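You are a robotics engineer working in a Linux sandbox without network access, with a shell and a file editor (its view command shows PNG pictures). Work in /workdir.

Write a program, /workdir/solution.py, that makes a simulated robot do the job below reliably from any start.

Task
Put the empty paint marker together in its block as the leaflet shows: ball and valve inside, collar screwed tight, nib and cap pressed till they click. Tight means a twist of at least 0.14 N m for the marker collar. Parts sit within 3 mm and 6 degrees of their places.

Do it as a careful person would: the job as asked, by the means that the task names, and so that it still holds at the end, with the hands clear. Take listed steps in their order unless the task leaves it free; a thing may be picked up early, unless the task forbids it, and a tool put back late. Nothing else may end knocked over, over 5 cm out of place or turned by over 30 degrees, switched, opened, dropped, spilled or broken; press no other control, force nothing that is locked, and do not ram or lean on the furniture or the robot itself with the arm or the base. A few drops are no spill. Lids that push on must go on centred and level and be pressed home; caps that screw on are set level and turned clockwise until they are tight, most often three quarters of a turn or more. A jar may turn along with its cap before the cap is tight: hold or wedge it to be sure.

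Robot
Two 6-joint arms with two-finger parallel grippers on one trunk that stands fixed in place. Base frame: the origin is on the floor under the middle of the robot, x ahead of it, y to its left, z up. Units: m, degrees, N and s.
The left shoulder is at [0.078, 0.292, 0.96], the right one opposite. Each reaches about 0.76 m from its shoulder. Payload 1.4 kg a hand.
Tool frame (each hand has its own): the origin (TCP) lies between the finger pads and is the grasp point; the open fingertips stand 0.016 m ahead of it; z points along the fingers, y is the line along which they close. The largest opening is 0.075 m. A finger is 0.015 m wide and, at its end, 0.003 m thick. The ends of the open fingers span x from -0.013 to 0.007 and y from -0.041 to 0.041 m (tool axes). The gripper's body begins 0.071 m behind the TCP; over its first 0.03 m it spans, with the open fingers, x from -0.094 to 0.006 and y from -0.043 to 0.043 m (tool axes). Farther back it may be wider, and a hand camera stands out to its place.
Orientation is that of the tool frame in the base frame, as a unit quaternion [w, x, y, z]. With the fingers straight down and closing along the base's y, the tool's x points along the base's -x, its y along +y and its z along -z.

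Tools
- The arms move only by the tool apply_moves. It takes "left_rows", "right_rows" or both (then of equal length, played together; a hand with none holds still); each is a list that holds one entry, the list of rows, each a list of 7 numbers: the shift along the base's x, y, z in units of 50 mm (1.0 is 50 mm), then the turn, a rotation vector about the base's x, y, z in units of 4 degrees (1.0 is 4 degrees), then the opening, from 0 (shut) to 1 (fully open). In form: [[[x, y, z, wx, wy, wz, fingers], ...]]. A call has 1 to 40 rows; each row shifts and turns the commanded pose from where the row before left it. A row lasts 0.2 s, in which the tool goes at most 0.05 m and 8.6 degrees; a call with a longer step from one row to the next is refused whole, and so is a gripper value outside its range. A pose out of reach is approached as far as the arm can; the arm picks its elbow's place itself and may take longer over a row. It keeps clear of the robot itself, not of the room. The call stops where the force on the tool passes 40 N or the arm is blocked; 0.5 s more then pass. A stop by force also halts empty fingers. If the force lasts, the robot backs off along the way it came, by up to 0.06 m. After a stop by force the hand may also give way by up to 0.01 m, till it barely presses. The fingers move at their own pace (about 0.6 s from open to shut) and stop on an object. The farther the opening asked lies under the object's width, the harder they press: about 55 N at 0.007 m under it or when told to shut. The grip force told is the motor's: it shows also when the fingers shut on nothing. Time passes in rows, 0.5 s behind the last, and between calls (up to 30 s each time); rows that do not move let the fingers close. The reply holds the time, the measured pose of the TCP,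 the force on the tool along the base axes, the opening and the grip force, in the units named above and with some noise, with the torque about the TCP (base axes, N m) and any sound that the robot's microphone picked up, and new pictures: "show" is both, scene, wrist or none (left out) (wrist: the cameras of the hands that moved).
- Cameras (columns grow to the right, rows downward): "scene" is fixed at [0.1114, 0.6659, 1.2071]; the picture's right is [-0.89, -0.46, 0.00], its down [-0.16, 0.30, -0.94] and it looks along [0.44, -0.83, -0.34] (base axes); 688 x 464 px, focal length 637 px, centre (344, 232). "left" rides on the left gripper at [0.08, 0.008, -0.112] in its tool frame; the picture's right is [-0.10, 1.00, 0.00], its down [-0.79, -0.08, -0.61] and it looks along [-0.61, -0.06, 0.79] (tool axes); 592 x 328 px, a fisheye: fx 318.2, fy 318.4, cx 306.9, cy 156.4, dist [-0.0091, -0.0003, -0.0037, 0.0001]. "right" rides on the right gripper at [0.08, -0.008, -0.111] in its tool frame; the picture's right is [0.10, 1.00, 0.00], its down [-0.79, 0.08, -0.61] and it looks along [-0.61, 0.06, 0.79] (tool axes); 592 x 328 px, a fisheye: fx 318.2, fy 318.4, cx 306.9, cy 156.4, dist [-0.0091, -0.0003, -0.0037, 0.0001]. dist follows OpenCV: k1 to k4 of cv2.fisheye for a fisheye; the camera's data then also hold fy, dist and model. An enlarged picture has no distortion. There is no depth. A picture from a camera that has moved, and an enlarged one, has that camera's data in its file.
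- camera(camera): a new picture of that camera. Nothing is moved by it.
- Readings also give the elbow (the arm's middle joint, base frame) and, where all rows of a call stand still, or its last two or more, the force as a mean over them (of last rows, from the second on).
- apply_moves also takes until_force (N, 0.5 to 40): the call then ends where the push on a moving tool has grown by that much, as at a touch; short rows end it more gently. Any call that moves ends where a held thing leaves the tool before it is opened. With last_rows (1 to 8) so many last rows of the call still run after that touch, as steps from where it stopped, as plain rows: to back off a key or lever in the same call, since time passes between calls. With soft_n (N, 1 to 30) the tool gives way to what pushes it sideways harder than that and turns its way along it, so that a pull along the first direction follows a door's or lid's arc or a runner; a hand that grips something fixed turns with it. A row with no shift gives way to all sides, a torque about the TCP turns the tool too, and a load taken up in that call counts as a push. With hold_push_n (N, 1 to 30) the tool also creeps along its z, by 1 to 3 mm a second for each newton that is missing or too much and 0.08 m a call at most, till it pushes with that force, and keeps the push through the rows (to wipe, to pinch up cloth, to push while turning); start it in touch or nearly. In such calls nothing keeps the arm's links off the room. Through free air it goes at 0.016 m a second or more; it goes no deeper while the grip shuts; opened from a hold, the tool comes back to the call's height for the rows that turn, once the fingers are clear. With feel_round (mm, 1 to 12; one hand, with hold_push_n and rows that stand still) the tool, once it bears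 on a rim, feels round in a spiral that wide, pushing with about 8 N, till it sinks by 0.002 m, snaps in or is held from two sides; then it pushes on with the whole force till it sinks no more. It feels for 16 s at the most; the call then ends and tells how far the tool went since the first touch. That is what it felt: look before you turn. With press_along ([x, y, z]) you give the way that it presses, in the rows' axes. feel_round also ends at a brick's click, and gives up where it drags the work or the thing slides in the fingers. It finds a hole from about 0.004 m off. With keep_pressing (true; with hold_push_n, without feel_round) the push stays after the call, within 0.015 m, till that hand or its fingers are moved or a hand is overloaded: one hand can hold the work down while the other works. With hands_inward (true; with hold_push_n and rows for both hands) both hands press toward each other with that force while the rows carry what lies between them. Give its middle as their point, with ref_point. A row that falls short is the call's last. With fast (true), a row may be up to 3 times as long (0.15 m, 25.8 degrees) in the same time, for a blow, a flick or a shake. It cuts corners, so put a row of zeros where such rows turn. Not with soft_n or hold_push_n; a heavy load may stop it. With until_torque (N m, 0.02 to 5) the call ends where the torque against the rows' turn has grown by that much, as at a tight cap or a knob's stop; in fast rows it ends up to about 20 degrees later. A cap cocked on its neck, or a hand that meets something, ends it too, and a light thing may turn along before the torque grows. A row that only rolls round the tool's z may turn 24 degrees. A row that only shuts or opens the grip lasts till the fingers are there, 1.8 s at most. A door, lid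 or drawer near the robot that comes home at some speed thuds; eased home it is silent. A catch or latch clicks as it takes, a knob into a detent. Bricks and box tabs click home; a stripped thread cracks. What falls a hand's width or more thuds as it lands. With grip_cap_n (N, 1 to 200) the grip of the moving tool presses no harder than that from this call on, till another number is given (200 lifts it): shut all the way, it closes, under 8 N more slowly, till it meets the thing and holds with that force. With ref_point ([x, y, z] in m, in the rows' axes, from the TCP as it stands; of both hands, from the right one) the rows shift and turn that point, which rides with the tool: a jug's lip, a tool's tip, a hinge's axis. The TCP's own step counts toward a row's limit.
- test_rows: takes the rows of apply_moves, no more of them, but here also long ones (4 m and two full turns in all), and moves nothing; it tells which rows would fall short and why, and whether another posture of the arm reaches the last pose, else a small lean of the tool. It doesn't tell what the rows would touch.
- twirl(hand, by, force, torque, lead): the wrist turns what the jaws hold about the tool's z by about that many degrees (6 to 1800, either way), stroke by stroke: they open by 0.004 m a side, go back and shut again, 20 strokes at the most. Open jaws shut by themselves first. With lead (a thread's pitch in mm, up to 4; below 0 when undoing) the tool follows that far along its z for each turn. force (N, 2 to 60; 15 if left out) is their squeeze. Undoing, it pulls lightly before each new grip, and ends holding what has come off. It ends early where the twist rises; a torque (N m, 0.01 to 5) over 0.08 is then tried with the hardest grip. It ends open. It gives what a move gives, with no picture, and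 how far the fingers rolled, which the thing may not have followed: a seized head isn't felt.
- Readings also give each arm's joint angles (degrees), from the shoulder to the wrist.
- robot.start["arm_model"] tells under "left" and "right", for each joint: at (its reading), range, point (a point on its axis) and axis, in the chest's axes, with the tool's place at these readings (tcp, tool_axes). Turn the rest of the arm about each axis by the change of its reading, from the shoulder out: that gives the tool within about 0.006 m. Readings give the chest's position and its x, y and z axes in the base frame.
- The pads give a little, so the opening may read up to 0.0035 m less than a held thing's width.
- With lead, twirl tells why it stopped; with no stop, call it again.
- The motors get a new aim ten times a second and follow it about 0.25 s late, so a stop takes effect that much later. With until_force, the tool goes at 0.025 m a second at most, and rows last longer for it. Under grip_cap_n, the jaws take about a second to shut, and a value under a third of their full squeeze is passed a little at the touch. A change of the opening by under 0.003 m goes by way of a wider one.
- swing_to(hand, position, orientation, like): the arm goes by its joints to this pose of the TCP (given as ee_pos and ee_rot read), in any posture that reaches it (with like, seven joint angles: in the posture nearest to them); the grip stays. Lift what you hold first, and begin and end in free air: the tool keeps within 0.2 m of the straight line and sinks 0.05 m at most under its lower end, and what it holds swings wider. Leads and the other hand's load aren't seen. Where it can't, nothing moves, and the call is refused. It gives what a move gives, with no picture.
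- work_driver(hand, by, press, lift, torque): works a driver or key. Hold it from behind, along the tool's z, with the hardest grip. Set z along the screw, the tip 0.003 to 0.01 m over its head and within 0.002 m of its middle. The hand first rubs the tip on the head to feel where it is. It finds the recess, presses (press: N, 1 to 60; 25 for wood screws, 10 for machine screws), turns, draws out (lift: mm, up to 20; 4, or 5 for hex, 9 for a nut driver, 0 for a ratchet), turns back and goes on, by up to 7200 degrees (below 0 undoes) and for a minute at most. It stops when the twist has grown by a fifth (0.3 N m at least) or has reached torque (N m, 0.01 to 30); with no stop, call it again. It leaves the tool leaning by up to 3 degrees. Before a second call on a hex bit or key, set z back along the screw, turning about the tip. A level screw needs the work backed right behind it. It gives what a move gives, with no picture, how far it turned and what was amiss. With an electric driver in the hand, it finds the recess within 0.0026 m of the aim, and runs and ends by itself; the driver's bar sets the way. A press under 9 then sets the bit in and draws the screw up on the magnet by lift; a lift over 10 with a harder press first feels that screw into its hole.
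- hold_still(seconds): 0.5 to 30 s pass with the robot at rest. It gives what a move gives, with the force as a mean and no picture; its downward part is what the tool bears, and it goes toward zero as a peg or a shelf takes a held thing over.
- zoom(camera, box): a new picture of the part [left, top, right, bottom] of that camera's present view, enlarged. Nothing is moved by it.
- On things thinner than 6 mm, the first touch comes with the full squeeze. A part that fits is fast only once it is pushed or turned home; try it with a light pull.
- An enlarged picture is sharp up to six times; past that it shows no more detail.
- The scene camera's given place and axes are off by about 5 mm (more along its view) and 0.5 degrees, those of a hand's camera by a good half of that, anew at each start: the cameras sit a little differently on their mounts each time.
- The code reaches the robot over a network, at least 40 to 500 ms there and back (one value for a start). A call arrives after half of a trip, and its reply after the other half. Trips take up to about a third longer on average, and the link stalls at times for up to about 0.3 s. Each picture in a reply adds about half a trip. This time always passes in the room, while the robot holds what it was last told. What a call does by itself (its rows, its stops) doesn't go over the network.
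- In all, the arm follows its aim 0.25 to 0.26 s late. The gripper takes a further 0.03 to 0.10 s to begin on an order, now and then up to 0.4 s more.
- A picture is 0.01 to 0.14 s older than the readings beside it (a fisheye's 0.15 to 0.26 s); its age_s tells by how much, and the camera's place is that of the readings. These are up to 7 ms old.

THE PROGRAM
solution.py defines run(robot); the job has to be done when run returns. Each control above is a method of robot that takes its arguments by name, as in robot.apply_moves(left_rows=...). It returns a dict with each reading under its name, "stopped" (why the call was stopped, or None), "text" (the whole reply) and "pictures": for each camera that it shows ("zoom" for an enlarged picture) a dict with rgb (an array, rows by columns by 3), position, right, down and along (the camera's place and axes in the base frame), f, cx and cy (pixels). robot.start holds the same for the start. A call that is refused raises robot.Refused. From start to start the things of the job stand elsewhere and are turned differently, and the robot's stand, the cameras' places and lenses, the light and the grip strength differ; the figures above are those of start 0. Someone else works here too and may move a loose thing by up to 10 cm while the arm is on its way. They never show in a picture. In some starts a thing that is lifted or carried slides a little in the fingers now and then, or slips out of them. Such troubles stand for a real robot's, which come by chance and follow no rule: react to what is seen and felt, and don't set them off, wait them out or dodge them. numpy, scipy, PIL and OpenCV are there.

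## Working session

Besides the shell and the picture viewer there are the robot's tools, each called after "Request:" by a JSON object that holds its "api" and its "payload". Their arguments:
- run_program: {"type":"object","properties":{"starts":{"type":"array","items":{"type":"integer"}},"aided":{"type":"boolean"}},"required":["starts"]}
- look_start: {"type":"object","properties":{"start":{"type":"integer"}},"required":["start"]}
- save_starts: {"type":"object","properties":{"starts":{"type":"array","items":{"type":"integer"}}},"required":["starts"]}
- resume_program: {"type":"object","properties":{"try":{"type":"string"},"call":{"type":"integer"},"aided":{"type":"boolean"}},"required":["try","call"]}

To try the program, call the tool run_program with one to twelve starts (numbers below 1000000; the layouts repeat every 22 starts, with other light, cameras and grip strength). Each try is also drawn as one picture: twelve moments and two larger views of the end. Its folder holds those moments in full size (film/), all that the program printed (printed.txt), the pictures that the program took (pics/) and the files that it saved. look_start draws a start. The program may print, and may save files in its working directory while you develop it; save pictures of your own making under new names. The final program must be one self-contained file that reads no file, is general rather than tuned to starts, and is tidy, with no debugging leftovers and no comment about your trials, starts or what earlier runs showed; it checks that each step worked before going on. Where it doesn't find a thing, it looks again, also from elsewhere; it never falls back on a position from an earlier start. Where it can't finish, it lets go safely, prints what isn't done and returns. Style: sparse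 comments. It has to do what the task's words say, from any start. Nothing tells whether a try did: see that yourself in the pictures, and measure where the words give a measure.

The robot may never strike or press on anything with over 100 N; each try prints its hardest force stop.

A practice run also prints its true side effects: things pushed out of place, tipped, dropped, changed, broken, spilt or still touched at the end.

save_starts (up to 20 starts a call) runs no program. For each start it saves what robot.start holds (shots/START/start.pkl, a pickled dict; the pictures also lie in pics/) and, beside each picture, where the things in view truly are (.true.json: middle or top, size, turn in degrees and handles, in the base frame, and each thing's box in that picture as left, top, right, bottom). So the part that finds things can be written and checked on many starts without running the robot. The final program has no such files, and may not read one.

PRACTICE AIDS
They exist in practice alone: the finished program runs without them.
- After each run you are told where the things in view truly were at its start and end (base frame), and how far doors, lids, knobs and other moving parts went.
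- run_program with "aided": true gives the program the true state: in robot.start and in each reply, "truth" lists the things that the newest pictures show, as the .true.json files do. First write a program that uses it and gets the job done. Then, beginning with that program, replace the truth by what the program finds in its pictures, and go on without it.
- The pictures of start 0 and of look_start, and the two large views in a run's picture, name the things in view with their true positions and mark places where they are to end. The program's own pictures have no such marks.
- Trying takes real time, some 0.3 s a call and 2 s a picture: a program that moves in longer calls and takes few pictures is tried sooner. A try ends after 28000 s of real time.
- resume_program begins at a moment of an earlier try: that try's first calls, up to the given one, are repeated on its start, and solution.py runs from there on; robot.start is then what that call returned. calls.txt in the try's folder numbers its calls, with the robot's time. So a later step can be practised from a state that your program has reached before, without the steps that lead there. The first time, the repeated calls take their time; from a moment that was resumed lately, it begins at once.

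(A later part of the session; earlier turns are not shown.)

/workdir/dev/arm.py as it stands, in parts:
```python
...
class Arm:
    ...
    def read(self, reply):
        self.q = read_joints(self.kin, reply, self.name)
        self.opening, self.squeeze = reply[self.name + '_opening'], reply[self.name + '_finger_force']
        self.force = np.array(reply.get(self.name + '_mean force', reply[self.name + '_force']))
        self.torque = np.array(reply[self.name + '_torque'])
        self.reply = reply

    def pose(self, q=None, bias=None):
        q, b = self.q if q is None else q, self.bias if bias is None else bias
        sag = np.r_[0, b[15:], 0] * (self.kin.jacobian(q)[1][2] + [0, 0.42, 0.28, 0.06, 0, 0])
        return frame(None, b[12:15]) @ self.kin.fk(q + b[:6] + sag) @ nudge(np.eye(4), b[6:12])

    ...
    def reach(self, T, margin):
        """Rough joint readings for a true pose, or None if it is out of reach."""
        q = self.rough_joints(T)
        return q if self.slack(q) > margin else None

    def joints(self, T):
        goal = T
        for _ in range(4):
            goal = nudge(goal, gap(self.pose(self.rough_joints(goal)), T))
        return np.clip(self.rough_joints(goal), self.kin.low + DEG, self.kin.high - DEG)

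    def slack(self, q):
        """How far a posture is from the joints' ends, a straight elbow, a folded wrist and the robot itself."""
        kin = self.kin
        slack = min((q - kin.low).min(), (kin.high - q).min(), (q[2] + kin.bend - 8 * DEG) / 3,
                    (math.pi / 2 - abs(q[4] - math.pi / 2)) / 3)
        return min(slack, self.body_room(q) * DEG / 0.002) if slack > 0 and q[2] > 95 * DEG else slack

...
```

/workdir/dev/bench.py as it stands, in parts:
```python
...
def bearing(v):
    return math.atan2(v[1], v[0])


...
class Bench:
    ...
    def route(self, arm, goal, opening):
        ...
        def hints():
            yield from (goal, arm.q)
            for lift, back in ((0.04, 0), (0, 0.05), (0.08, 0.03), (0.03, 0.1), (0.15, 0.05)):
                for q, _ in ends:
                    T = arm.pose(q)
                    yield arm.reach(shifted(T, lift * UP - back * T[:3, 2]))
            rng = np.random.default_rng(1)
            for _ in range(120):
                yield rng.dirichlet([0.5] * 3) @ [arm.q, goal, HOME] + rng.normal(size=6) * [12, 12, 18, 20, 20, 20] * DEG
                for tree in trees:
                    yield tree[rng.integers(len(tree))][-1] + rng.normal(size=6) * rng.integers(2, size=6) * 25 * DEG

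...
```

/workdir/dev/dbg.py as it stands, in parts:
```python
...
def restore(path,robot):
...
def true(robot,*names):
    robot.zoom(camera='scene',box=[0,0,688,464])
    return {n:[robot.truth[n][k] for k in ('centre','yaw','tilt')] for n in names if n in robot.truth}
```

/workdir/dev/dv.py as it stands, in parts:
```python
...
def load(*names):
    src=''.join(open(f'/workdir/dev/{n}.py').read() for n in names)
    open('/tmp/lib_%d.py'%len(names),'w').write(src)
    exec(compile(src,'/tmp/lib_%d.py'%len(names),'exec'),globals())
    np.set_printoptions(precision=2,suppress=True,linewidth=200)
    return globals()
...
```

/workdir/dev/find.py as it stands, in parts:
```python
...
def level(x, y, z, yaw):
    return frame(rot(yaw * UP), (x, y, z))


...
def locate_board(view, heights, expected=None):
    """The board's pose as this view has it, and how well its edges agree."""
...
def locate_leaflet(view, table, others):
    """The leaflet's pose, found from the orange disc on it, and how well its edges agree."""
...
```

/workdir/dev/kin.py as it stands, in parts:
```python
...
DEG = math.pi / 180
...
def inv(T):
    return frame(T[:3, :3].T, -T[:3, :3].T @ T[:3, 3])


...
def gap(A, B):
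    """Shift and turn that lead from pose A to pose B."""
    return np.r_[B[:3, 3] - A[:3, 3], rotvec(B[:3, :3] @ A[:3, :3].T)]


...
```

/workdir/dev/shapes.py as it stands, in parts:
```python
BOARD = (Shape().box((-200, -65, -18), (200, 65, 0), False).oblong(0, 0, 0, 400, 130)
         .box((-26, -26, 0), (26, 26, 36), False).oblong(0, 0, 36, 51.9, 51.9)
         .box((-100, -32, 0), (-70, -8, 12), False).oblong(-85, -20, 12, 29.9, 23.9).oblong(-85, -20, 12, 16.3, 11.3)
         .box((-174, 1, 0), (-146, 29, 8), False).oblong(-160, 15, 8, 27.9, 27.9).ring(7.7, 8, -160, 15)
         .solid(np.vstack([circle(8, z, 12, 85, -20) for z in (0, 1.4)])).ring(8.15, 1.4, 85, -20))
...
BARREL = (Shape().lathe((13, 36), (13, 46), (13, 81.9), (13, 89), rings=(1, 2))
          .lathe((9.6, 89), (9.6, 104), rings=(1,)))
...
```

```bash
cd /workdir && sed -i 's/yield arm.reach(shifted(T, lift \* UP - back \* T\[:3, 2\]))/yield arm.reach(shifted(T, lift * UP - back * T[:3, 2]), 4 * DEG)/' dev/bench.py && grep -n "yield arm.reach" dev/bench.py && cat > dev/t21.py <<'E'
exec(open('/workdir/dev/t5.py').read())
dv.trace=lambda k,*a: 0
J=restore('/workdir/runs/035_start51/ck_2scr1.pkl',None); rng=np.random.default_rng(0)
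for arm in J.bench.arms:
    E=[];bad=[]
    while len(E)<2000:
        q=np.radians(rng.uniform([-70,-30,8,-85,15,-115],[70,90,160,85,165,115]))
        if arm.slack(q)<0: continue
        T=arm.pose(q); e=gap(arm.pose(arm.joints(T)),T); 
        ok=arm.reach(T,0) is not None
        if np.linalg.norm(e[:3])>.001: bad.append(np.r_[np.degrees(q),ok,np.linalg.norm(e[:3])*1000,T[:3,3]])
        if ok: E.append([np.linalg.norm(e[:3])*1000,np.linalg.norm(e[3:])*57,q[2]*57,arm.slack(q)*57])
    E=np.array(E); print(arm.kin.bend*57,[np.percentile(E[m,:2],[50,99,100],axis=0).T for m in (E[:,3]>2,E[:,3]<=2)])
    print(len(bad)); print(np.array(bad)[:12]); print(np.array([b for b in bad if b[6]]))
E
python dev/t21.py; for d in runs/041_*; do echo $d; grep -v "^REPLY\|CHECK" $d/log.txt; done
```

```text
104:                    yield arm.reach(shifted(T, lift * UP - back * T[:3, 2]), 4 * DEG)
-13.69881934647024 [array([[0., 0., 0.],
       [0., 0., 0.]]), array([[0.  , 0.04, 0.96],
       [0.  , 0.01, 0.37]])]
133
[[ 54.34  -2.9   26.93 -35.98 102.92  12.44   0.   425.47   0.11   0.27   1.71]
 [  9.9  -18.74  67.49 -72.46  86.43 -16.44   0.   479.83   0.08   0.29   1.65]
 [ 13.9  -26.61  59.65 -84.96  87.38  24.84   0.    49.7   -0.12   0.31   1.61]
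 [ -2.67  -6.42  49.03 -77.79 102.24 -17.43   0.   469.89   0.07   0.34   1.66]
 [  9.26 -26.74  44.49  80.7   27.15 -82.41   0.   389.43   0.14   0.15   1.41]
 [  7.11 -26.67  39.5   -8.86  93.57 -86.18   0.   432.57  -0.02   0.35   1.68]
 [ 60.11   8.92  56.63 -79.95 120.14 -90.16   0.   389.89   0.27   0.17   1.57]
 [ 50.57 -28.54  37.51  80.77 101.31 -84.7    0.   425.72   0.18   0.26   1.44]
 [ 63.15 -27.32 103.3  -81.96  72.3  -43.11   0.   482.73   0.1    0.16   1.56]
 [ 21.1   -5.81  64.84 -83.8  151.9   78.4    0.   379.55   0.2    0.37   1.58]
 [ -9.3  -26.29  41.08  36.53  31.58 113.1    0.   253.29   0.08   0.13   1.54]
 [ 39.53  -3.14  59.13 -79.3  160.36  14.28   0.   288.61   0.28   0.31   1.56]]
[]
-13.670789279122946 [array([[0.  , 0.  , 0.01],
       [0.  , 0.  , 0.  ]]), array([[0.  , 0.  , 0.01],
       [0.  , 0.  , 0.  ]])]
160
[[-51.23 -26.91 105.05 -84.88 157.45 -35.08   0.   238.2    0.    -0.51   1.42]
 [ -4.53 -24.27 102.43 -82.69  96.46 -19.39   0.   476.49   0.18  -0.35   1.55]
 [ 47.84 -18.32  22.59 -51.51 116.62  -8.58   0.    39.59  -0.08  -0.55   1.62]
 [ 59.18  27.72  28.73 -73.21 101.85 -13.66   0.   468.03   0.22  -0.1    1.62]
 [ -3.75 -28.51  40.14  -7.33  32.42   3.23   0.    42.78  -0.03  -0.16   1.6 ]
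 [-40.52 -12.63  73.71 -80.26 143.83  81.59   0.   413.21   0.02  -0.43   1.58]
 [ 39.79   6.49  42.86 -51.19  43.08   2.68   0.   355.32   0.13  -0.08   1.62]
 [-17.81 -29.71 104.7  -81.25  39.28 -89.2    0.   418.7    0.14  -0.23   1.52]
 [ -7.83  10.77  66.61 -78.93  27.87 -75.91   0.   371.1    0.34  -0.22   1.52]
 [ 39.32  -2.07  28.01 -42.51 133.02 -63.05   0.   310.16   0.14  -0.41   1.64]
 [-15.35 -26.08  34.7   81.01  68.39  36.51   0.   416.29   0.15  -0.25   1.42]
 [ 21.75 -19.87  43.88 -57.45 156.14 -94.59   0.    38.57   0.01  -0.5    1.53]]
[]
runs/041_start111
left True [35.31 21.09 63.69 81.78 90.2   1.19] [0.36 0.09 1.04]
fingers True [  74.95    8.97 -108.69]
right True [35.62 21.03 63.43 81.61 90.3   1.6 ] [ 0.36 -0.09  1.05]
fingers True [  75.69   -7.52 -106.81]
left True [23.68  6.23 82.25 78.02 90.22  1.67] [0.34 0.18 1.04]
fingers True [  75.32    9.04 -109.02]
right True [23.41  6.39 81.61 78.81 90.19  1.31] [ 0.34 -0.18  1.05]
fingers True [  76.04   -7.6  -106.94]
runs/041_start115
left True [35.51 21.2  63.13 81.73 89.6   1.6 ] [0.36 0.08 1.05]
fingers False [  79.58    8.6  -111.46]
right True [35.35 21.2  62.99 82.2  89.88  1.19] [ 0.36 -0.09  1.05]
fingers True [  78.7    -7.63 -106.36]
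left True [23.79  7.27 81.98 77.9  89.9   1.79] [0.34 0.17 1.04]
fingers True [  76.17    7.8  -109.15]
right True [23.5   7.19 80.86 79.18 89.79  1.28] [ 0.34 -0.18  1.05]
fingers True [  78.32   -7.58 -106.15]
runs/041_start29
left True [35.44 21.02 63.78 81.68 90.3   1.2 ] [0.36 0.09 1.04]
fingers True [  77.34    5.6  -111.14]
right True [35.62 21.03 63.49 81.47 90.5   1.32] [ 0.36 -0.09  1.05]
fingers True [  79.86   -5.66 -112.62]
left True [23.34  6.6  82.19 77.5  90.38  1.32] [0.34 0.18 1.04]
fingers True [  76.92    5.49 -111.1 ]
right True [23.21  7.4  81.67 77.76 90.28  1.11] [ 0.34 -0.18  1.04]
fingers True [  79.39   -5.63 -112.4 ]
runs/041_start32
left True [35.48 21.11 63.29 81.89 90.41  1.31] [0.36 0.09 1.05]
fingers True [  77.54    8.11 -111.85]
right True [35.52 20.91 63.13 82.03 89.9   1.51] [ 0.36 -0.09  1.05]
fingers True [  85.32   -9.09 -116.69]
left True [23.58  6.63 82.08 77.67 90.39  1.6 ] [0.34 0.18 1.04]
fingers False [  77.54    8.11 -111.85]
right True [23.66  8.03 80.91 77.08 90.    1.49] [ 0.35 -0.17  1.04]
fingers True [  85.19   -9.16 -116.59]
runs/041_start33
left True [35.57 20.59 64.01 81.4  90.4   1.51] [0.36 0.09 1.05]
fingers True [  81.63    5.89 -116.23]
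right True [35.54 20.9  63.59 81.59 89.68  1.5 ] [ 0.36 -0.08  1.05]
fingers True [  77.11  -11.03 -113.52]
left True [23.07  7.51 81.91 77.02 89.49  0.71] [0.35 0.18 1.04]
fingers True [  80.97    5.79 -115.67]
right True [24.25  6.68 82.77 77.09 89.91  2.2 ] [ 0.34 -0.17  1.04]
fingers True [  77.32  -11.1  -113.21]
runs/041_start41
left True [35.29 20.64 63.93 81.62 90.42  1.28] [0.36 0.09 1.05]
fingers True [  79.72    6.08 -113.64]
right True [35.53 20.8  63.7  81.59 90.09  1.58] [ 0.36 -0.09  1.05]
fingers True [  78.83   -7.97 -110.85]
left True [23.18  7.04 81.84 77.41 90.4   1.08] [0.35 0.18 1.04]
fingers True [  79.88    6.03 -113.77]
right True [23.59  7.18 81.3  78.13 90.2   1.68] [ 0.34 -0.18  1.04]
fingers True [  78.58   -7.67 -111.63]
runs/041_start43
left True [35.5  21.83 62.12 82.42 89.99  1.59] [0.36 0.08 1.05]
fingers True [  79.81    5.3  -114.53]
right True [35.3  21.68 62.51 82.02 90.41  1.29] [ 0.36 -0.09  1.05]
fingers True [  77.88   -6.06 -108.91]
left True [22.76  7.03 81.91 77.38 90.09  0.73] [0.35 0.18 1.04]
fingers True [  79.88    5.12 -114.56]
right True [23.39  6.8  81.2  78.9  90.3   1.19] [ 0.34 -0.18  1.05]
fingers True [  77.94   -6.06 -108.93]
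runs/041_start46
left True [35.48 20.57 64.29 81.63 90.21  1.21] [0.36 0.09 1.04]
fingers True [  80.3     7.92 -115.64]
right True [35.43 20.81 63.9  81.79 90.27  1.31] [ 0.36 -0.09  1.05]
fingers True [  83.51   -8.59 -116.68]
left True [23.61  7.63 82.21 77.31 90.28  1.51] [0.34 0.18 1.04]
fingers True [  80.12    7.85 -115.75]
right True [23.66  7.89 81.45 76.97 90.43  1.62] [ 0.35 -0.17  1.04]
fingers True [  83.03   -8.52 -116.2 ]
runs/041_start50
left True [35.41 21.1  63.1  81.81 90.2   1.47] [0.36 0.09 1.05]
fingers True [  77.2     8.61 -112.41]
right True [35.41 21.41 62.63 82.24 90.37  1.44] [ 0.36 -0.09  1.05]
fingers True [  77.49   -9.95 -107.31]
left True [23.78  6.48 82.82 77.52 90.33  1.49] [0.34 0.18 1.04]
fingers False [  77.2     8.61 -112.41]
right True [24.14  6.76 80.82 78.64 90.48  2.01] [ 0.34 -0.17  1.05]
fingers True [  77.61  -10.1  -107.13]
runs/041_start59
left True [35.34 21.05 63.39 81.74 90.08  1.21] [0.36 0.09 1.05]
fingers True [  85.02    5.11 -113.45]
right True [35.34 21.37 62.66 82.   90.07  1.71] [ 0.36 -0.09  1.05]
fingers True [  81.22   -9.25 -110.71]
left True [23.08  8.31 80.22 78.04 90.1   1.07] [0.35 0.18 1.04]
fingers True [  85.32    5.2  -112.97]
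right True [23.8   7.63 80.62 78.5  90.22  1.6 ] [ 0.34 -0.17  1.05]
fingers True [  81.08   -9.26 -110.73]
runs/041_start62
left True [35.45 21.12 63.59 81.57 90.22  1.41] [0.36 0.09 1.04]
fingers True [  75.24    6.11 -107.71]
right True [35.2  21.1  63.03 82.12 90.3   1.19] [ 0.36 -0.09  1.05]
fingers True [  78.97   -7.52 -110.93]
left True [23.38  6.29 81.99 78.59 90.1   1.27] [0.34 0.18 1.05]
fingers True [  74.25    6.01 -107.02]
right True [23.57  7.39 81.   78.61 90.38  1.53] [ 0.34 -0.18  1.04]
fingers True [  79.08   -7.6  -110.81]
runs/041_start76
left True [35.21 21.47 62.88 82.21 90.3   1.21] [0.36 0.09 1.05]
fingers True [  80.82    5.16 -112.01]
right True [35.37 21.19 63.02 81.81 89.92  1.29] [ 0.36 -0.09  1.05]
fingers True [  82.14   -8.82 -111.07]
left True [23.19  7.4  81.09 78.11 90.2   1.11] [0.34 0.18 1.04]
fingers True [  80.76    5.19 -112.2 ]
right True [23.61  7.85 80.28 78.63 89.9   1.69] [ 0.34 -0.17  1.05]
fingers True [  82.26   -8.87 -111.03]
```

```bash
cd /workdir && cat dev/t20.py dev/par.sh; cat > dev/t22.py <<'E'
exec(open('/workdir/dev/t5.py').read())
import json
dv.trace=lambda k,*a: 0
def truth(s):
    out={}
    for f in glob.glob(f'/workdir/shots/{s%22}/pics/*.true.json')+glob.glob(f'/workdir/shots/{s}/pics/*.true.json'):
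        j=json.load(open(f))
        for t in (j if isinstance(j,list) else j['things']): out[t['name']]=t
    return out
for s in [43,76,111,115,29,32,33,41,46,50,59,62][int(sys.argv[1])::2]:
    b,out=restore(f'/workdir/runs/041_start{s}/ck_high.pkl',None)
    tr=truth(s); B=tr.get('marker filling board'); L=[t for n,t in tr.items() if 'leaf' in n or 'stand' in n]
    print('==',s,B and (B['centre'],B['yaw']),[(t['centre'],t['yaw']) for t in L])
    for name,v,hs in out:
        for w in [v]+hs: w.soft=cv2.GaussianBlur(w.rgb.astype(np.float32),(0,0),0.8)
        T,sup=locate_board(v,np.arange(0.68,0.85,0.02))
        if T is None: print(name,None); continue
        line=f'{name} {sup:.2f} {T[:3,3]*1000} {bearing(T[:3,0])/DEG:.0f} tilt {np.degrees(np.arccos(T[2,2])):.1f} |'
        Bd=level(*T[:3,3],bearing(T[:3,0])); C=Bd@inv(T)@v.pose
        for w in [v]+hs:
            w.pose=C; Lf,sl=locate_leaflet(w,Bd[2,3]-.018,[(BOARD,Bd),(BARREL,Bd)])
            line+=f' {sl:.2f}'+(f' {np.round((inv(Bd)@Lf)[:2,3]*1000)} {bearing((inv(Bd)@Lf)[:3,0])/DEG:.0f};' if sl>.4 else ';')
        print(line)
E
(python dev/t22.py 0 > /tmp/a0 2>&1 & python dev/t22.py 1 > /tmp/a1 2>&1; wait); cat /tmp/a0 /tmp/a1
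```

```text
exec(open('/workdir/dev/t5.py').read())
dv.trace=lambda k,*a: 0
class R: pass
def truth(s):
    seen={}
    for f in sorted(glob.glob(f'/workdir/shots/{s}/**/*.true.json',recursive=True)):
        d=json.load(open(f)); d=d if isinstance(d,list) else [v for v in d.values() if isinstance(v,list)][0]
        for t in d: seen[t['name'].split()[-1]]=t
    return seen
if __name__=='__main__' or 1:
  for s in (range(int(sys.argv[1]),120,2) if len(sys.argv)<3 else list(map(int,sys.argv[2:]))[int(sys.argv[1])::2]):
    r=R(); r.start=pickle.load(open(f'/workdir/shots/{s}/start.pkl','rb'))
    b=Bench(r); v=View(r.start['pictures']['scene'],b.scene,b.screens(None)); t={}
    for k in range(s%22,120,22): t.update(truth(k))
    B=t.get('board') or t.get('barrel') or dict(centre=[.576,-.069],yaw=-75); TB=level(*B['centre'][:2],.758,B['yaw']*DEG)
    seen,sup=locate_board(v,np.arange(0.68,0.85,0.02))
    vis=v.sees(apply(TB,lattice(1,.2)*[.2,.065,0])).mean()
    e=gap(TB,seen)*[1e3,1e3,1e3,57,57,57] if seen is not None else np.ones(6)*999
    sl=0
    if seen is not None:
        b.set_board(seen); v.pose=b.board@inv(seen)@v.pose; L,sl=locate_leaflet(v,b.table,b.bodies())
    if sup<.7 or sl<.65 or np.abs(e[:3]).max()>20 or abs(e[5])>3 or vis<.7: print(s,b.scene[:3,3],f'vis {vis:.2f} sup {sup:.2f} leaf {sl:.2f}',e.round())
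#!/bin/bash
export OMP_NUM_THREADS=1 OPENBLAS_NUM_THREADS=1
f=$1; shift
python $f 0 "$@" > /tmp/o0 2>&1 & python $f 1 "$@" >/tmp/o1 2>&1; wait; cat /tmp/o0 /tmp/o1
== 43 ([0.438, 0.071, 0.767], -45.0) [([0.634, 0.17, 0.873], -41.0)]
None 0.61 [590.74  55.89 725.59] -47 tilt 2.5 | 0.62 [ 78. 155.] -3;
left 0.84 [452.07  49.43 767.17] -44 tilt 4.0 | 0.89 [ 74. 113.] 3; 0.81 [ 74. 114.] 3; 0.83 [ 74. 114.] 3;
right 0.87 [449.9   75.42 762.68] -48 tilt 1.4 | 0.87 [ 73. 113.] 3; 0.77 [ 74. 112.] 4; 0.28;
left 0.88 [456.22  56.8  769.32] -44 tilt 3.7 | 0.87 [ 74. 113.] 3; 0.77 [ 72. 113.] 4; 0.83 [ 75. 113.] 3;
right 0.84 [457.64  71.06 762.83] -48 tilt 1.2 | 0.38; 0.34; 0.28;
== 111 ([0.51, 0.04, 0.767], -90.0) []
None 0.82 [518.46  37.89 749.65] -90 tilt 0.1 | 0.77 [-140.  166.] -12;
left 0.90 [500.1   35.18 751.64] -90 tilt 2.4 | 0.88 [-142.  164.] -13; 0.81 [-139.  168.] -12; 0.81 [-142.  166.] -12;
right 0.86 [516.35  71.38 777.55] -88 tilt 4.1 | 0.43 [-29. 383.] -82; 0.35; 0.00;
left 0.90 [501.8   32.96 753.87] -90 tilt 2.3 | 0.84 [-139.  168.] -12; 0.78 [-139.  165.] -11; 0.82 [-143.  169.] -12;
right 0.85 [518.25  65.57 781.32] -88 tilt 3.9 | 0.28; 0.35; 0.33;
== 29 None []
None 0.78 [ 529.11 -108.08  786.76] -91 tilt 0.9 | 0.76 [  5. 172.] 0;
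left 0.87 [569.62 -59.47 764.61] -88 tilt 1.2 | 0.24; 0.00; 0.77 [ 19. 174.] -1;
right 0.86 [548.86 -83.62 746.35] -92 tilt 3.2 | 0.38; 0.80 [ 21. 175.] -0; 0.13;
left 0.85 [575.27 -56.57 763.72] -88 tilt 1.2 | 0.30; 0.00; 0.00;
right 0.84 [550.49 -79.65 741.23] -92 tilt 3.3 | 0.84 [ 20. 175.] 0; 0.70 [ 19. 170.] -0; 0.27;
== 33 ([0.51, 0.09, 0.767], -90.0) []
None 0.86 [508.    91.48 762.88] -90 tilt 0.4 | 0.81 [-19. 156.] 10;
left 0.88 [514.82  95.33 759.06] -91 tilt 1.3 | 0.90 [-19. 158.] 9; 0.78 [-16. 158.] 10; 0.86 [-20. 158.] 9;
right 0.84 [513.95  82.83 754.29] -89 tilt 2.0 | 0.84 [-18. 152.] 9; 0.33; 0.40 [-121.   39.] -65;
left 0.91 [511.26  96.18 753.75] -91 tilt 1.7 | 0.31; 0.39; 0.33;
right 0.83 [510.9   80.77 748.77] -89 tilt 2.3 | 0.34; 0.42 [-111.   12.] -57; 0.36;
== 46 ([0.56, -0.01, 0.767], -90.0) []
None 0.86 [557.18  -9.75 739.65] -91 tilt 0.6 | 0.82 [-63. 190.] -3;
left 0.88 [542.85   4.08 738.7 ] -91 tilt 4.1 | 0.87 [-63. 192.] -3; 0.73 [-61. 189.] -3; 0.85 [-63. 192.] -3;
right 0.83 [558.93  -8.74 757.25] -90 tilt 0.7 | 0.81 [-62. 192.] -2; 0.70 [-61. 190.] -2; 0.14;
left 0.86 [539.49  -0.7  736.43] -90 tilt 4.4 | 0.30; 0.36; 0.32;
right 0.82 [560.38 -10.17 756.15] -90 tilt 0.6 | 0.26; 0.00; 0.00;
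== 59 ([0.56, -0.06, 0.767], -90.0) []
None 0.87 [554.26 -49.21 759.44] -90 tilt 0.7 | 0.80 [  3. 168.] -1;
left 0.89 [556.79 -47.74 748.3 ] -91 tilt 2.4 | 0.26; 0.29; 0.26;
right 0.88 [569.29 -28.07 773.69] -91 tilt 5.2 | 0.87 [  3. 167.] -1; 0.78 [  6. 168.] -1; 0.00;
left 0.90 [551.89 -49.41 741.28] -91 tilt 2.7 | 0.85 [  5. 166.] -1; 0.00; 0.29;
right 0.87 [576.02 -36.37 781.31] -91 tilt 4.8 | 0.87 [  4. 162.] -2; 0.00; 0.19;
== 76 ([0.424, -0.085, 0.767], -135.0) [([0.561, -0.322, 0.873], -124.0)]
None 0.75 [425.64 -83.09 746.8 ] 45 tilt 0.9 | 0.36;
left 0.88 [430.86 -90.72 760.74] -137 tilt 2.1 | 0.85 [ 89. 173.] 10; 0.71 [ 87. 171.] 10; 0.24;
right 0.77 [441.3  -84.52 762.21] -137 tilt 3.0 | 0.22; 0.25; 0.28;
left 0.82 [426.63 -86.39 756.97] -137 tilt 2.2 | 0.30; 0.73 [ 88. 172.] 10; 0.18;
right 0.82 [443.15 -90.88 759.24] -137 tilt 3.2 | 0.26; 0.76 [ 91. 171.] 12; 0.18;
== 115 ([0.424, -0.085, 0.767], -135.0) [([0.664, -0.201, 0.873], -130.0)]
None 0.69 [511.78 -62.67 714.42] -130 tilt 3.4 | 0.61 [-80. 199.] 8;
left 0.90 [421.07 -79.   757.08] -133 tilt 1.3 | 0.88 [-82. 155.] 4; 0.77 [-81. 155.] 4; 0.36;
right 0.87 [412.32 -90.03 753.14] -137 tilt 2.4 | 0.33; 0.76 [-82. 156.] 5; 0.27;
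left 0.87 [426.57 -80.78 754.05] -133 tilt 1.2 | 0.85 [-81. 156.] 4; 0.74 [-78. 156.] 5; 0.00;
right 0.85 [415.91 -87.7  751.99] -137 tilt 2.4 | 0.83 [-80. 157.] 5; 0.75 [-80. 157.] 5; 0.20;
== 32 ([0.424, -0.085, 0.767], -135.0) [([0.561, -0.322, 0.873], -124.0)]
None 0.76 [440.   -82.98 742.55] -134 tilt 0.6 | 0.37;
left 0.87 [430.81 -90.16 761.05] -137 tilt 2.1 | 0.84 [ 89. 173.] 11; 0.67 [ 87. 170.] 11; 0.23;
right 0.78 [441.02 -85.51 762.93] -137 tilt 3.1 | 0.21; 0.24; 0.28;
left 0.81 [426.35 -85.83 757.36] -137 tilt 2.3 | 0.27; 0.68 [ 87. 171.] 10; 0.18;
right 0.80 [442.27 -91.69 759.35] -137 tilt 3.1 | 0.25; 0.72 [ 88. 171.] 11; 0.18;
== 41 ([0.51, 0.04, 0.767], -90.0) []
None 0.87 [502.89  39.39 753.14] -90 tilt 0.4 | 0.80 [ 65. 149.] 4;
left 0.90 [511.93  23.97 762.22] -93 tilt 1.1 | 0.29; 0.35; 0.30;
right 0.84 [508.01  68.73 768.91] -85 tilt 2.5 | 0.83 [ 62. 147.] 5; 0.74 [ 62. 147.] 5; 0.38;
left 0.89 [508.    26.51 762.16] -93 tilt 0.8 | 0.88 [ 61. 146.] 4; 0.00; 0.35;
right 0.83 [502.34  63.61 769.65] -85 tilt 2.3 | 0.87 [ 61. 145.] 5; 0.39; 0.29;
== 50 ([0.438, 0.071, 0.767], -45.0) [([0.523, 0.307, 0.873], -34.0)]
None 0.84 [434.08  78.32 773.35] -45 tilt 0.9 | 0.82 [-94. 136.] 11;
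left 0.79 [451.38  53.34 764.97] -46 tilt 3.3 | 0.89 [-91. 132.] 11; 0.79 [-91. 132.] 11; 0.80 [-87. 135.] 11;
right 0.82 [439.67  69.96 756.12] -44 tilt 1.0 | 0.81 [-90. 131.] 10; 0.69 [-92. 132.] 10; 0.78 [-87. 133.] 12;
left 0.55 [463.45  49.79 764.53] -46 tilt 0.8 | 0.82 [-104.  131.] 11; 0.72 [-103.  132.] 11; 0.81 [-104.  131.] 12;
right 0.79 [436.98  67.07 754.27] -44 tilt 0.9 | 0.83 [-89. 129.] 11; 0.72 [-86. 137.] 11; 0.76 [-90. 135.] 10;
== 62 ([0.438, 0.071, 0.767], -45.0) [([0.616, 0.28, 0.873], -41.0)]
None 0.86 [436.83  70.39 747.1 ] -45 tilt 0.3 | 0.79 [-17. 178.] 4;
left 0.85 [437.29  56.11 760.72] -40 tilt 3.4 | 0.89 [-18. 177.] 3; 0.79 [-14. 179.] 3; 0.81 [-14. 179.] 3;
right 0.84 [437.28  73.34 757.73] -42 tilt 0.8 | 0.32; 0.28; 0.22;
left 0.58 [456.83  55.08 763.77] 140 tilt 2.2 | 0.83 [  26. -177.] -176; 0.72 [  28. -177.] -176; 0.80 [  26. -179.] -176;
right 0.82 [431.83  71.09 754.97] -42 tilt 0.9 | 0.82 [-18. 179.] 4; 0.65 [-12. 173.] 3; 0.78 [-19. 180.] 3;
```

```bash
cd /workdir && cat > /tmp/v.py <<'E'
exec(open('/workdir/dev/t5.py').read())
rows=[]
for s,k in ((41,1),(59,1),(62,2),(111,2)):
    b,out=restore(f'/workdir/runs/041_start{s}/ck_high.pkl',None)
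    n,v,hs=out[k]
    rows.append(np.hstack([cv2.resize(v.rgb,(560,310))]+[cv2.resize(h.rgb,(310,310)) for h in hs]))
cv2.imwrite('/workdir/dev/m1.png',np.vstack(rows)[...,::-1])
E
rm -f dev/m1.png; python /tmp/v.py
```

```text
(no output)
```

View /workdir/dev/m1.png

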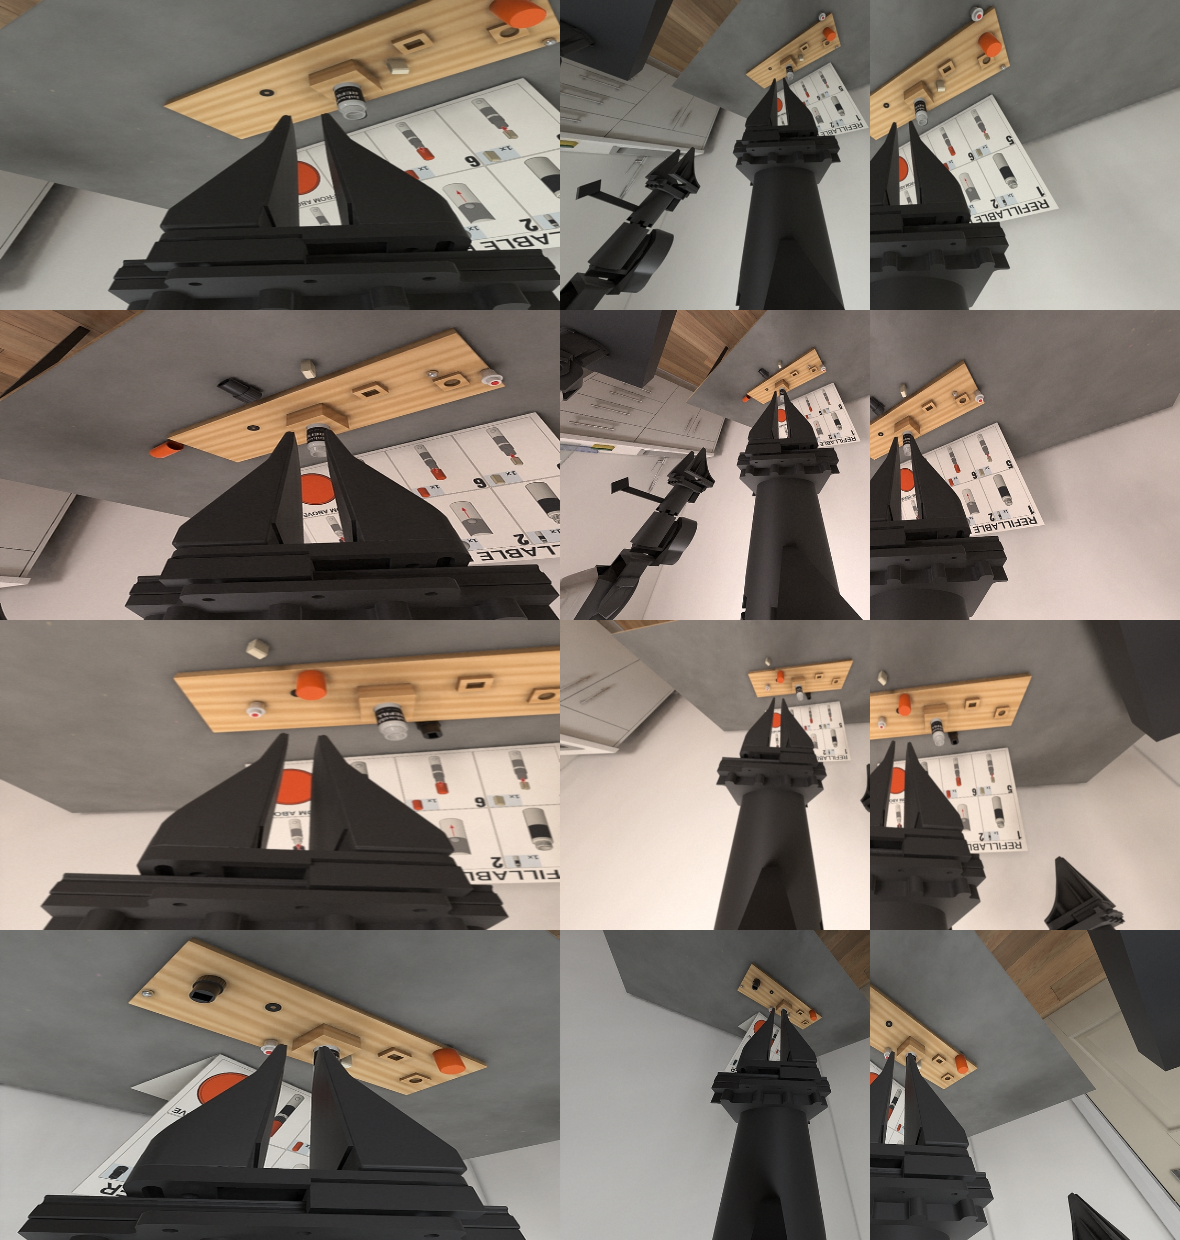

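```bash
cd /workdir && grep -h "^watch" runs/03[15]_*/log.txt | wc -l; grep "^watch" runs/03[15]_*/log.txt | grep -v True | awk -F: '{print $1}' | uniq -c; grep -B2 -A2 "^watch" runs/035_*/log.txt | grep -A2 -E "watch.*\[False(, False)*\]" | cut -c1-200 | head -60; grep -il "moved\|someone" runs/03[15]_*/*.txt | head; ls runs/035_start42
```

```text
838
     12 runs/031_start11/log.txt
     12 runs/031_start14/log.txt
     13 runs/031_start15/log.txt
     12 runs/031_start17/log.txt
      2 runs/031_start19/log.txt
     15 runs/031_start2/log.txt
     13 runs/031_start8/log.txt
     12 runs/035_start42/log.txt
     14 runs/035_start44/log.txt
     16 runs/035_start45/log.txt
     11 runs/035_start47/log.txt
     24 runs/035_start48/log.txt
     11 runs/035_start50/log.txt
     14 runs/035_start51/log.txt
runs/035_start42/log.txt:watch [-0.9  -0.2  -0.   -0.24 -1.41 -0.  ] [0.65] [False]
runs/035_start42/log.txt-fit 15 collar [ 0.23  0.07  1.84  0.23 -0.37  0.  ] [0.88] [246.]
runs/035_start42/log.txt-seated collar 8.842007867828267 [-1.75  0.12 -7.46  0.21]
--
runs/035_start42/log.txt:watch [ 0.02  0.53  0.   -0.61  7.32 -0.  ] [0.8] [False]
runs/035_start42/log.txt-fit 16 collar [-0.06 -0.01 -2.16  0.13 -1.08  0.  ] [0.86] [232.]
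runs/035_start42/log.txt-seated collar 6.6861738087858615 [-11.94  -0.02 -14.87  -0.04]
--
runs/035_start42/log.txt:watch [ 0.69  0.21  0.   -1.76  9.01 -0.  ] [0.84] [False]
runs/035_start42/log.txt-fit 17 collar [-0.31 -0.03 -0.64  0.   -1.02 -0.  ] [0.88] [235.]
runs/035_start42/log.txt-seated collar 6.041469652433879 [-12.73  -0.2  -12.56  -0.23]
--
runs/035_start42/log.txt:watch [ 0.33 -0.02  0.   -3.05  7.5   0.  ] [0.82] [False]
runs/035_start42/log.txt-fit 18 collar [-0.23 -0.01 -0.71 -0.11 -0.94  0.  ] [0.88] [238.]
runs/035_start42/log.txt-seated collar 5.3272835446935565 [-13.09  -0.16 -10.23  -0.17]
--
runs/035_start42/log.txt:watch [-0.2   0.39  0.   -4.    7.98  0.  ] [0.84] [False]
runs/035_start42/log.txt-fit 19 collar [-0.13  0.06 -0.78 -0.18 -0.88 -0.  ] [0.89] [238.]
runs/035_start42/log.txt-seated collar 4.547987726928867 [-13.27  -0.13  -8.52  -0.05]
--
runs/035_start42/log.txt:watch [ 0.34  0.01  0.   -4.82  8.63 -0.  ] [0.83] [False]
runs/035_start42/log.txt-fit 20 collar [-0.39  0.01 -0.57 -0.26 -0.97  0.  ] [0.89] [238.]
runs/035_start42/log.txt-seated collar 3.9731051495453946 [-15.26  -0.29  -8.7   -0.26]
--
runs/035_start42/log.txt:watch [ 0.35 -0.    0.   -7.16  7.76 -0.  ] [0.8] [False]
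runs/035_start42/log.txt-fit 21 collar [-0.31 -0.01 -0.85 -0.24 -0.72  0.  ] [0.88] [238.]
runs/035_start42/log.txt-seated collar 3.124242980028308 [-11.96  -0.21  -5.91  -0.22]
--
runs/035_start42/log.txt:watch [-0.02  0.09  0.   -4.67  8.78  0.  ] [0.8] [False]
runs/035_start42/log.txt-fit 22 collar [-0.36  0.01 -0.62 -0.3  -0.96  0.  ] [0.88] [240.]
runs/035_start42/log.txt-seated collar 2.4975007780493055 [-15.69  -0.26  -7.93  -0.24]
--
runs/035_start42/log.txt:watch [ 0.26  0.14  0.   -5.94  8.65 -0.  ] [0.79] [False]
runs/035_start42/log.txt-fit 23 collar [-0.35  0.02 -0.79 -0.32 -0.78  0.  ] [0.89] [238.]
runs/035_start42/log.txt-seated collar 1.7035765630818296 [-13.76  -0.26  -5.56  -0.22]
--
runs/035_start42/log.txt:watch [-0.53 -0.55  0.   -7.17  7.91 -0.  ] [0.81] [False]
runs/035_start42/log.txt-fit 24 collar [-0.32  0.02 -0.75 -0.35 -0.71  0.  ] [0.88] [239.]
runs/035_start42/log.txt-seated collar 0.9544537138483633 [-13.21  -0.24  -4.34  -0.2 ]
--
runs/035_start42/log.txt:watch [ 0.11  0.45  0.   -6.37  8.97 -0.  ] [0.84] [False]
runs/035_start42/log.txt-fit 25 collar [-0.4   0.03 -0.68 -0.23 -0.95  0.  ] [0.89] [239.]
runs/035_start42/log.txt-seated collar 0.26840136802840087 [-14.81  -0.3   -8.77  -0.25]
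--
runs/035_start42/log.txt:watch [ 0.5  -0.74  0.   -7.34  9.96  0.  ] [0.71 0.73] [False]
runs/035_start42/log.txt-fit 26 collar [-0.29 -0.07 -0.1  -0.45 -0.32  0.  ] [0.87] [240.]
runs/035_start42/log.txt-seated collar 0.16512407489652214 [-9.61 -0.16  1.73 -0.25]
--
runs/035_start44/log.txt:watch [0. 0. 0. 0. 0. 0.] [0.] [False]
runs/035_start44/log.txt-fit 17 collar [ 0.78 -0.3   0.66 -0.01 -0.15  0.  ] [0.76] [209.]
runs/035_start44/log.txt-seated collar 7.662598800326465 [-0.15  0.3  -2.67  0.78]
--
runs/035_start44/log.txt:watch [  1.17  -2.38   0.01 -31.62   7.85   0.  ] [0.59] [False]
runs/035_start44/log.txt-fit 18 collar [-0.19  0.69 -0.99  2.04 -0.47 -0.  ] [0.87] [187.]
runs/035_start44/log.txt-seated collar 6.694504739728852 [35.72 -0.72 -8.45 -0.18]
--
runs/035_start44/log.txt:watch [  0.19   0.69   0.   -26.67   6.27   0.  ] [0.6] [False]
runs/035_start44/log.txt-fit 19 collar [-0.12  0.75 -0.81  1.37 -0.25 -0.  ] [0.8] [207.]
runs/035_start44/log.txt-seated collar 5.899907767990959 [24.06 -0.78 -4.42 -0.11]
--
calls.txt
ck_0put1.pkl
ck_1put1.pkl
ck_2put1.pkl
ck_2scr1.pkl
ck_3pre1.pkl
ck_3put1.pkl
ck_4pre1.pkl
ck_4put1.pkl
f001_recheck.jpg
f002_recheck.jpg
f003_ball.jpg
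f004_ball.jpg
f005_recheck.jpg
f006_recheck.jpg
f007_valve.jpg
f008_valve.jpg
f009_valve.jpg
f010_recheck.jpg
f011_recheck.jpg
f012_collar.jpg
f013_collar.jpg
f014_collar.jpg
f015_collar.jpg
f016_collar.jpg
f017_collar.jpg
f018_collar.jpg
f019_collar.jpg
f020_collar.jpg
f021_collar.jpg
f022_collar.jpg
f023_collar.jpg
f024_collar.jpg
f025_collar.jpg
f026_collar.jpg
f027_recheck.jpg
f028_recheck.jpg
f029_nib.jpg
f030_nib.jpg
f031_nib.jpg
f032_nib.jpg
f033_nib.jpg
f034_nib.jpg
f035_recheck.jpg
f036_recheck.jpg
f037_recheck.jpg
f038_recheck.jpg
f039_cap.jpg
f040_cap.jpg
f041_cap.jpg
f042_cap.jpg
f043_cap.jpg
film
film.png
log.txt
pics
printed.txt
sent.pkl
solution.py
```

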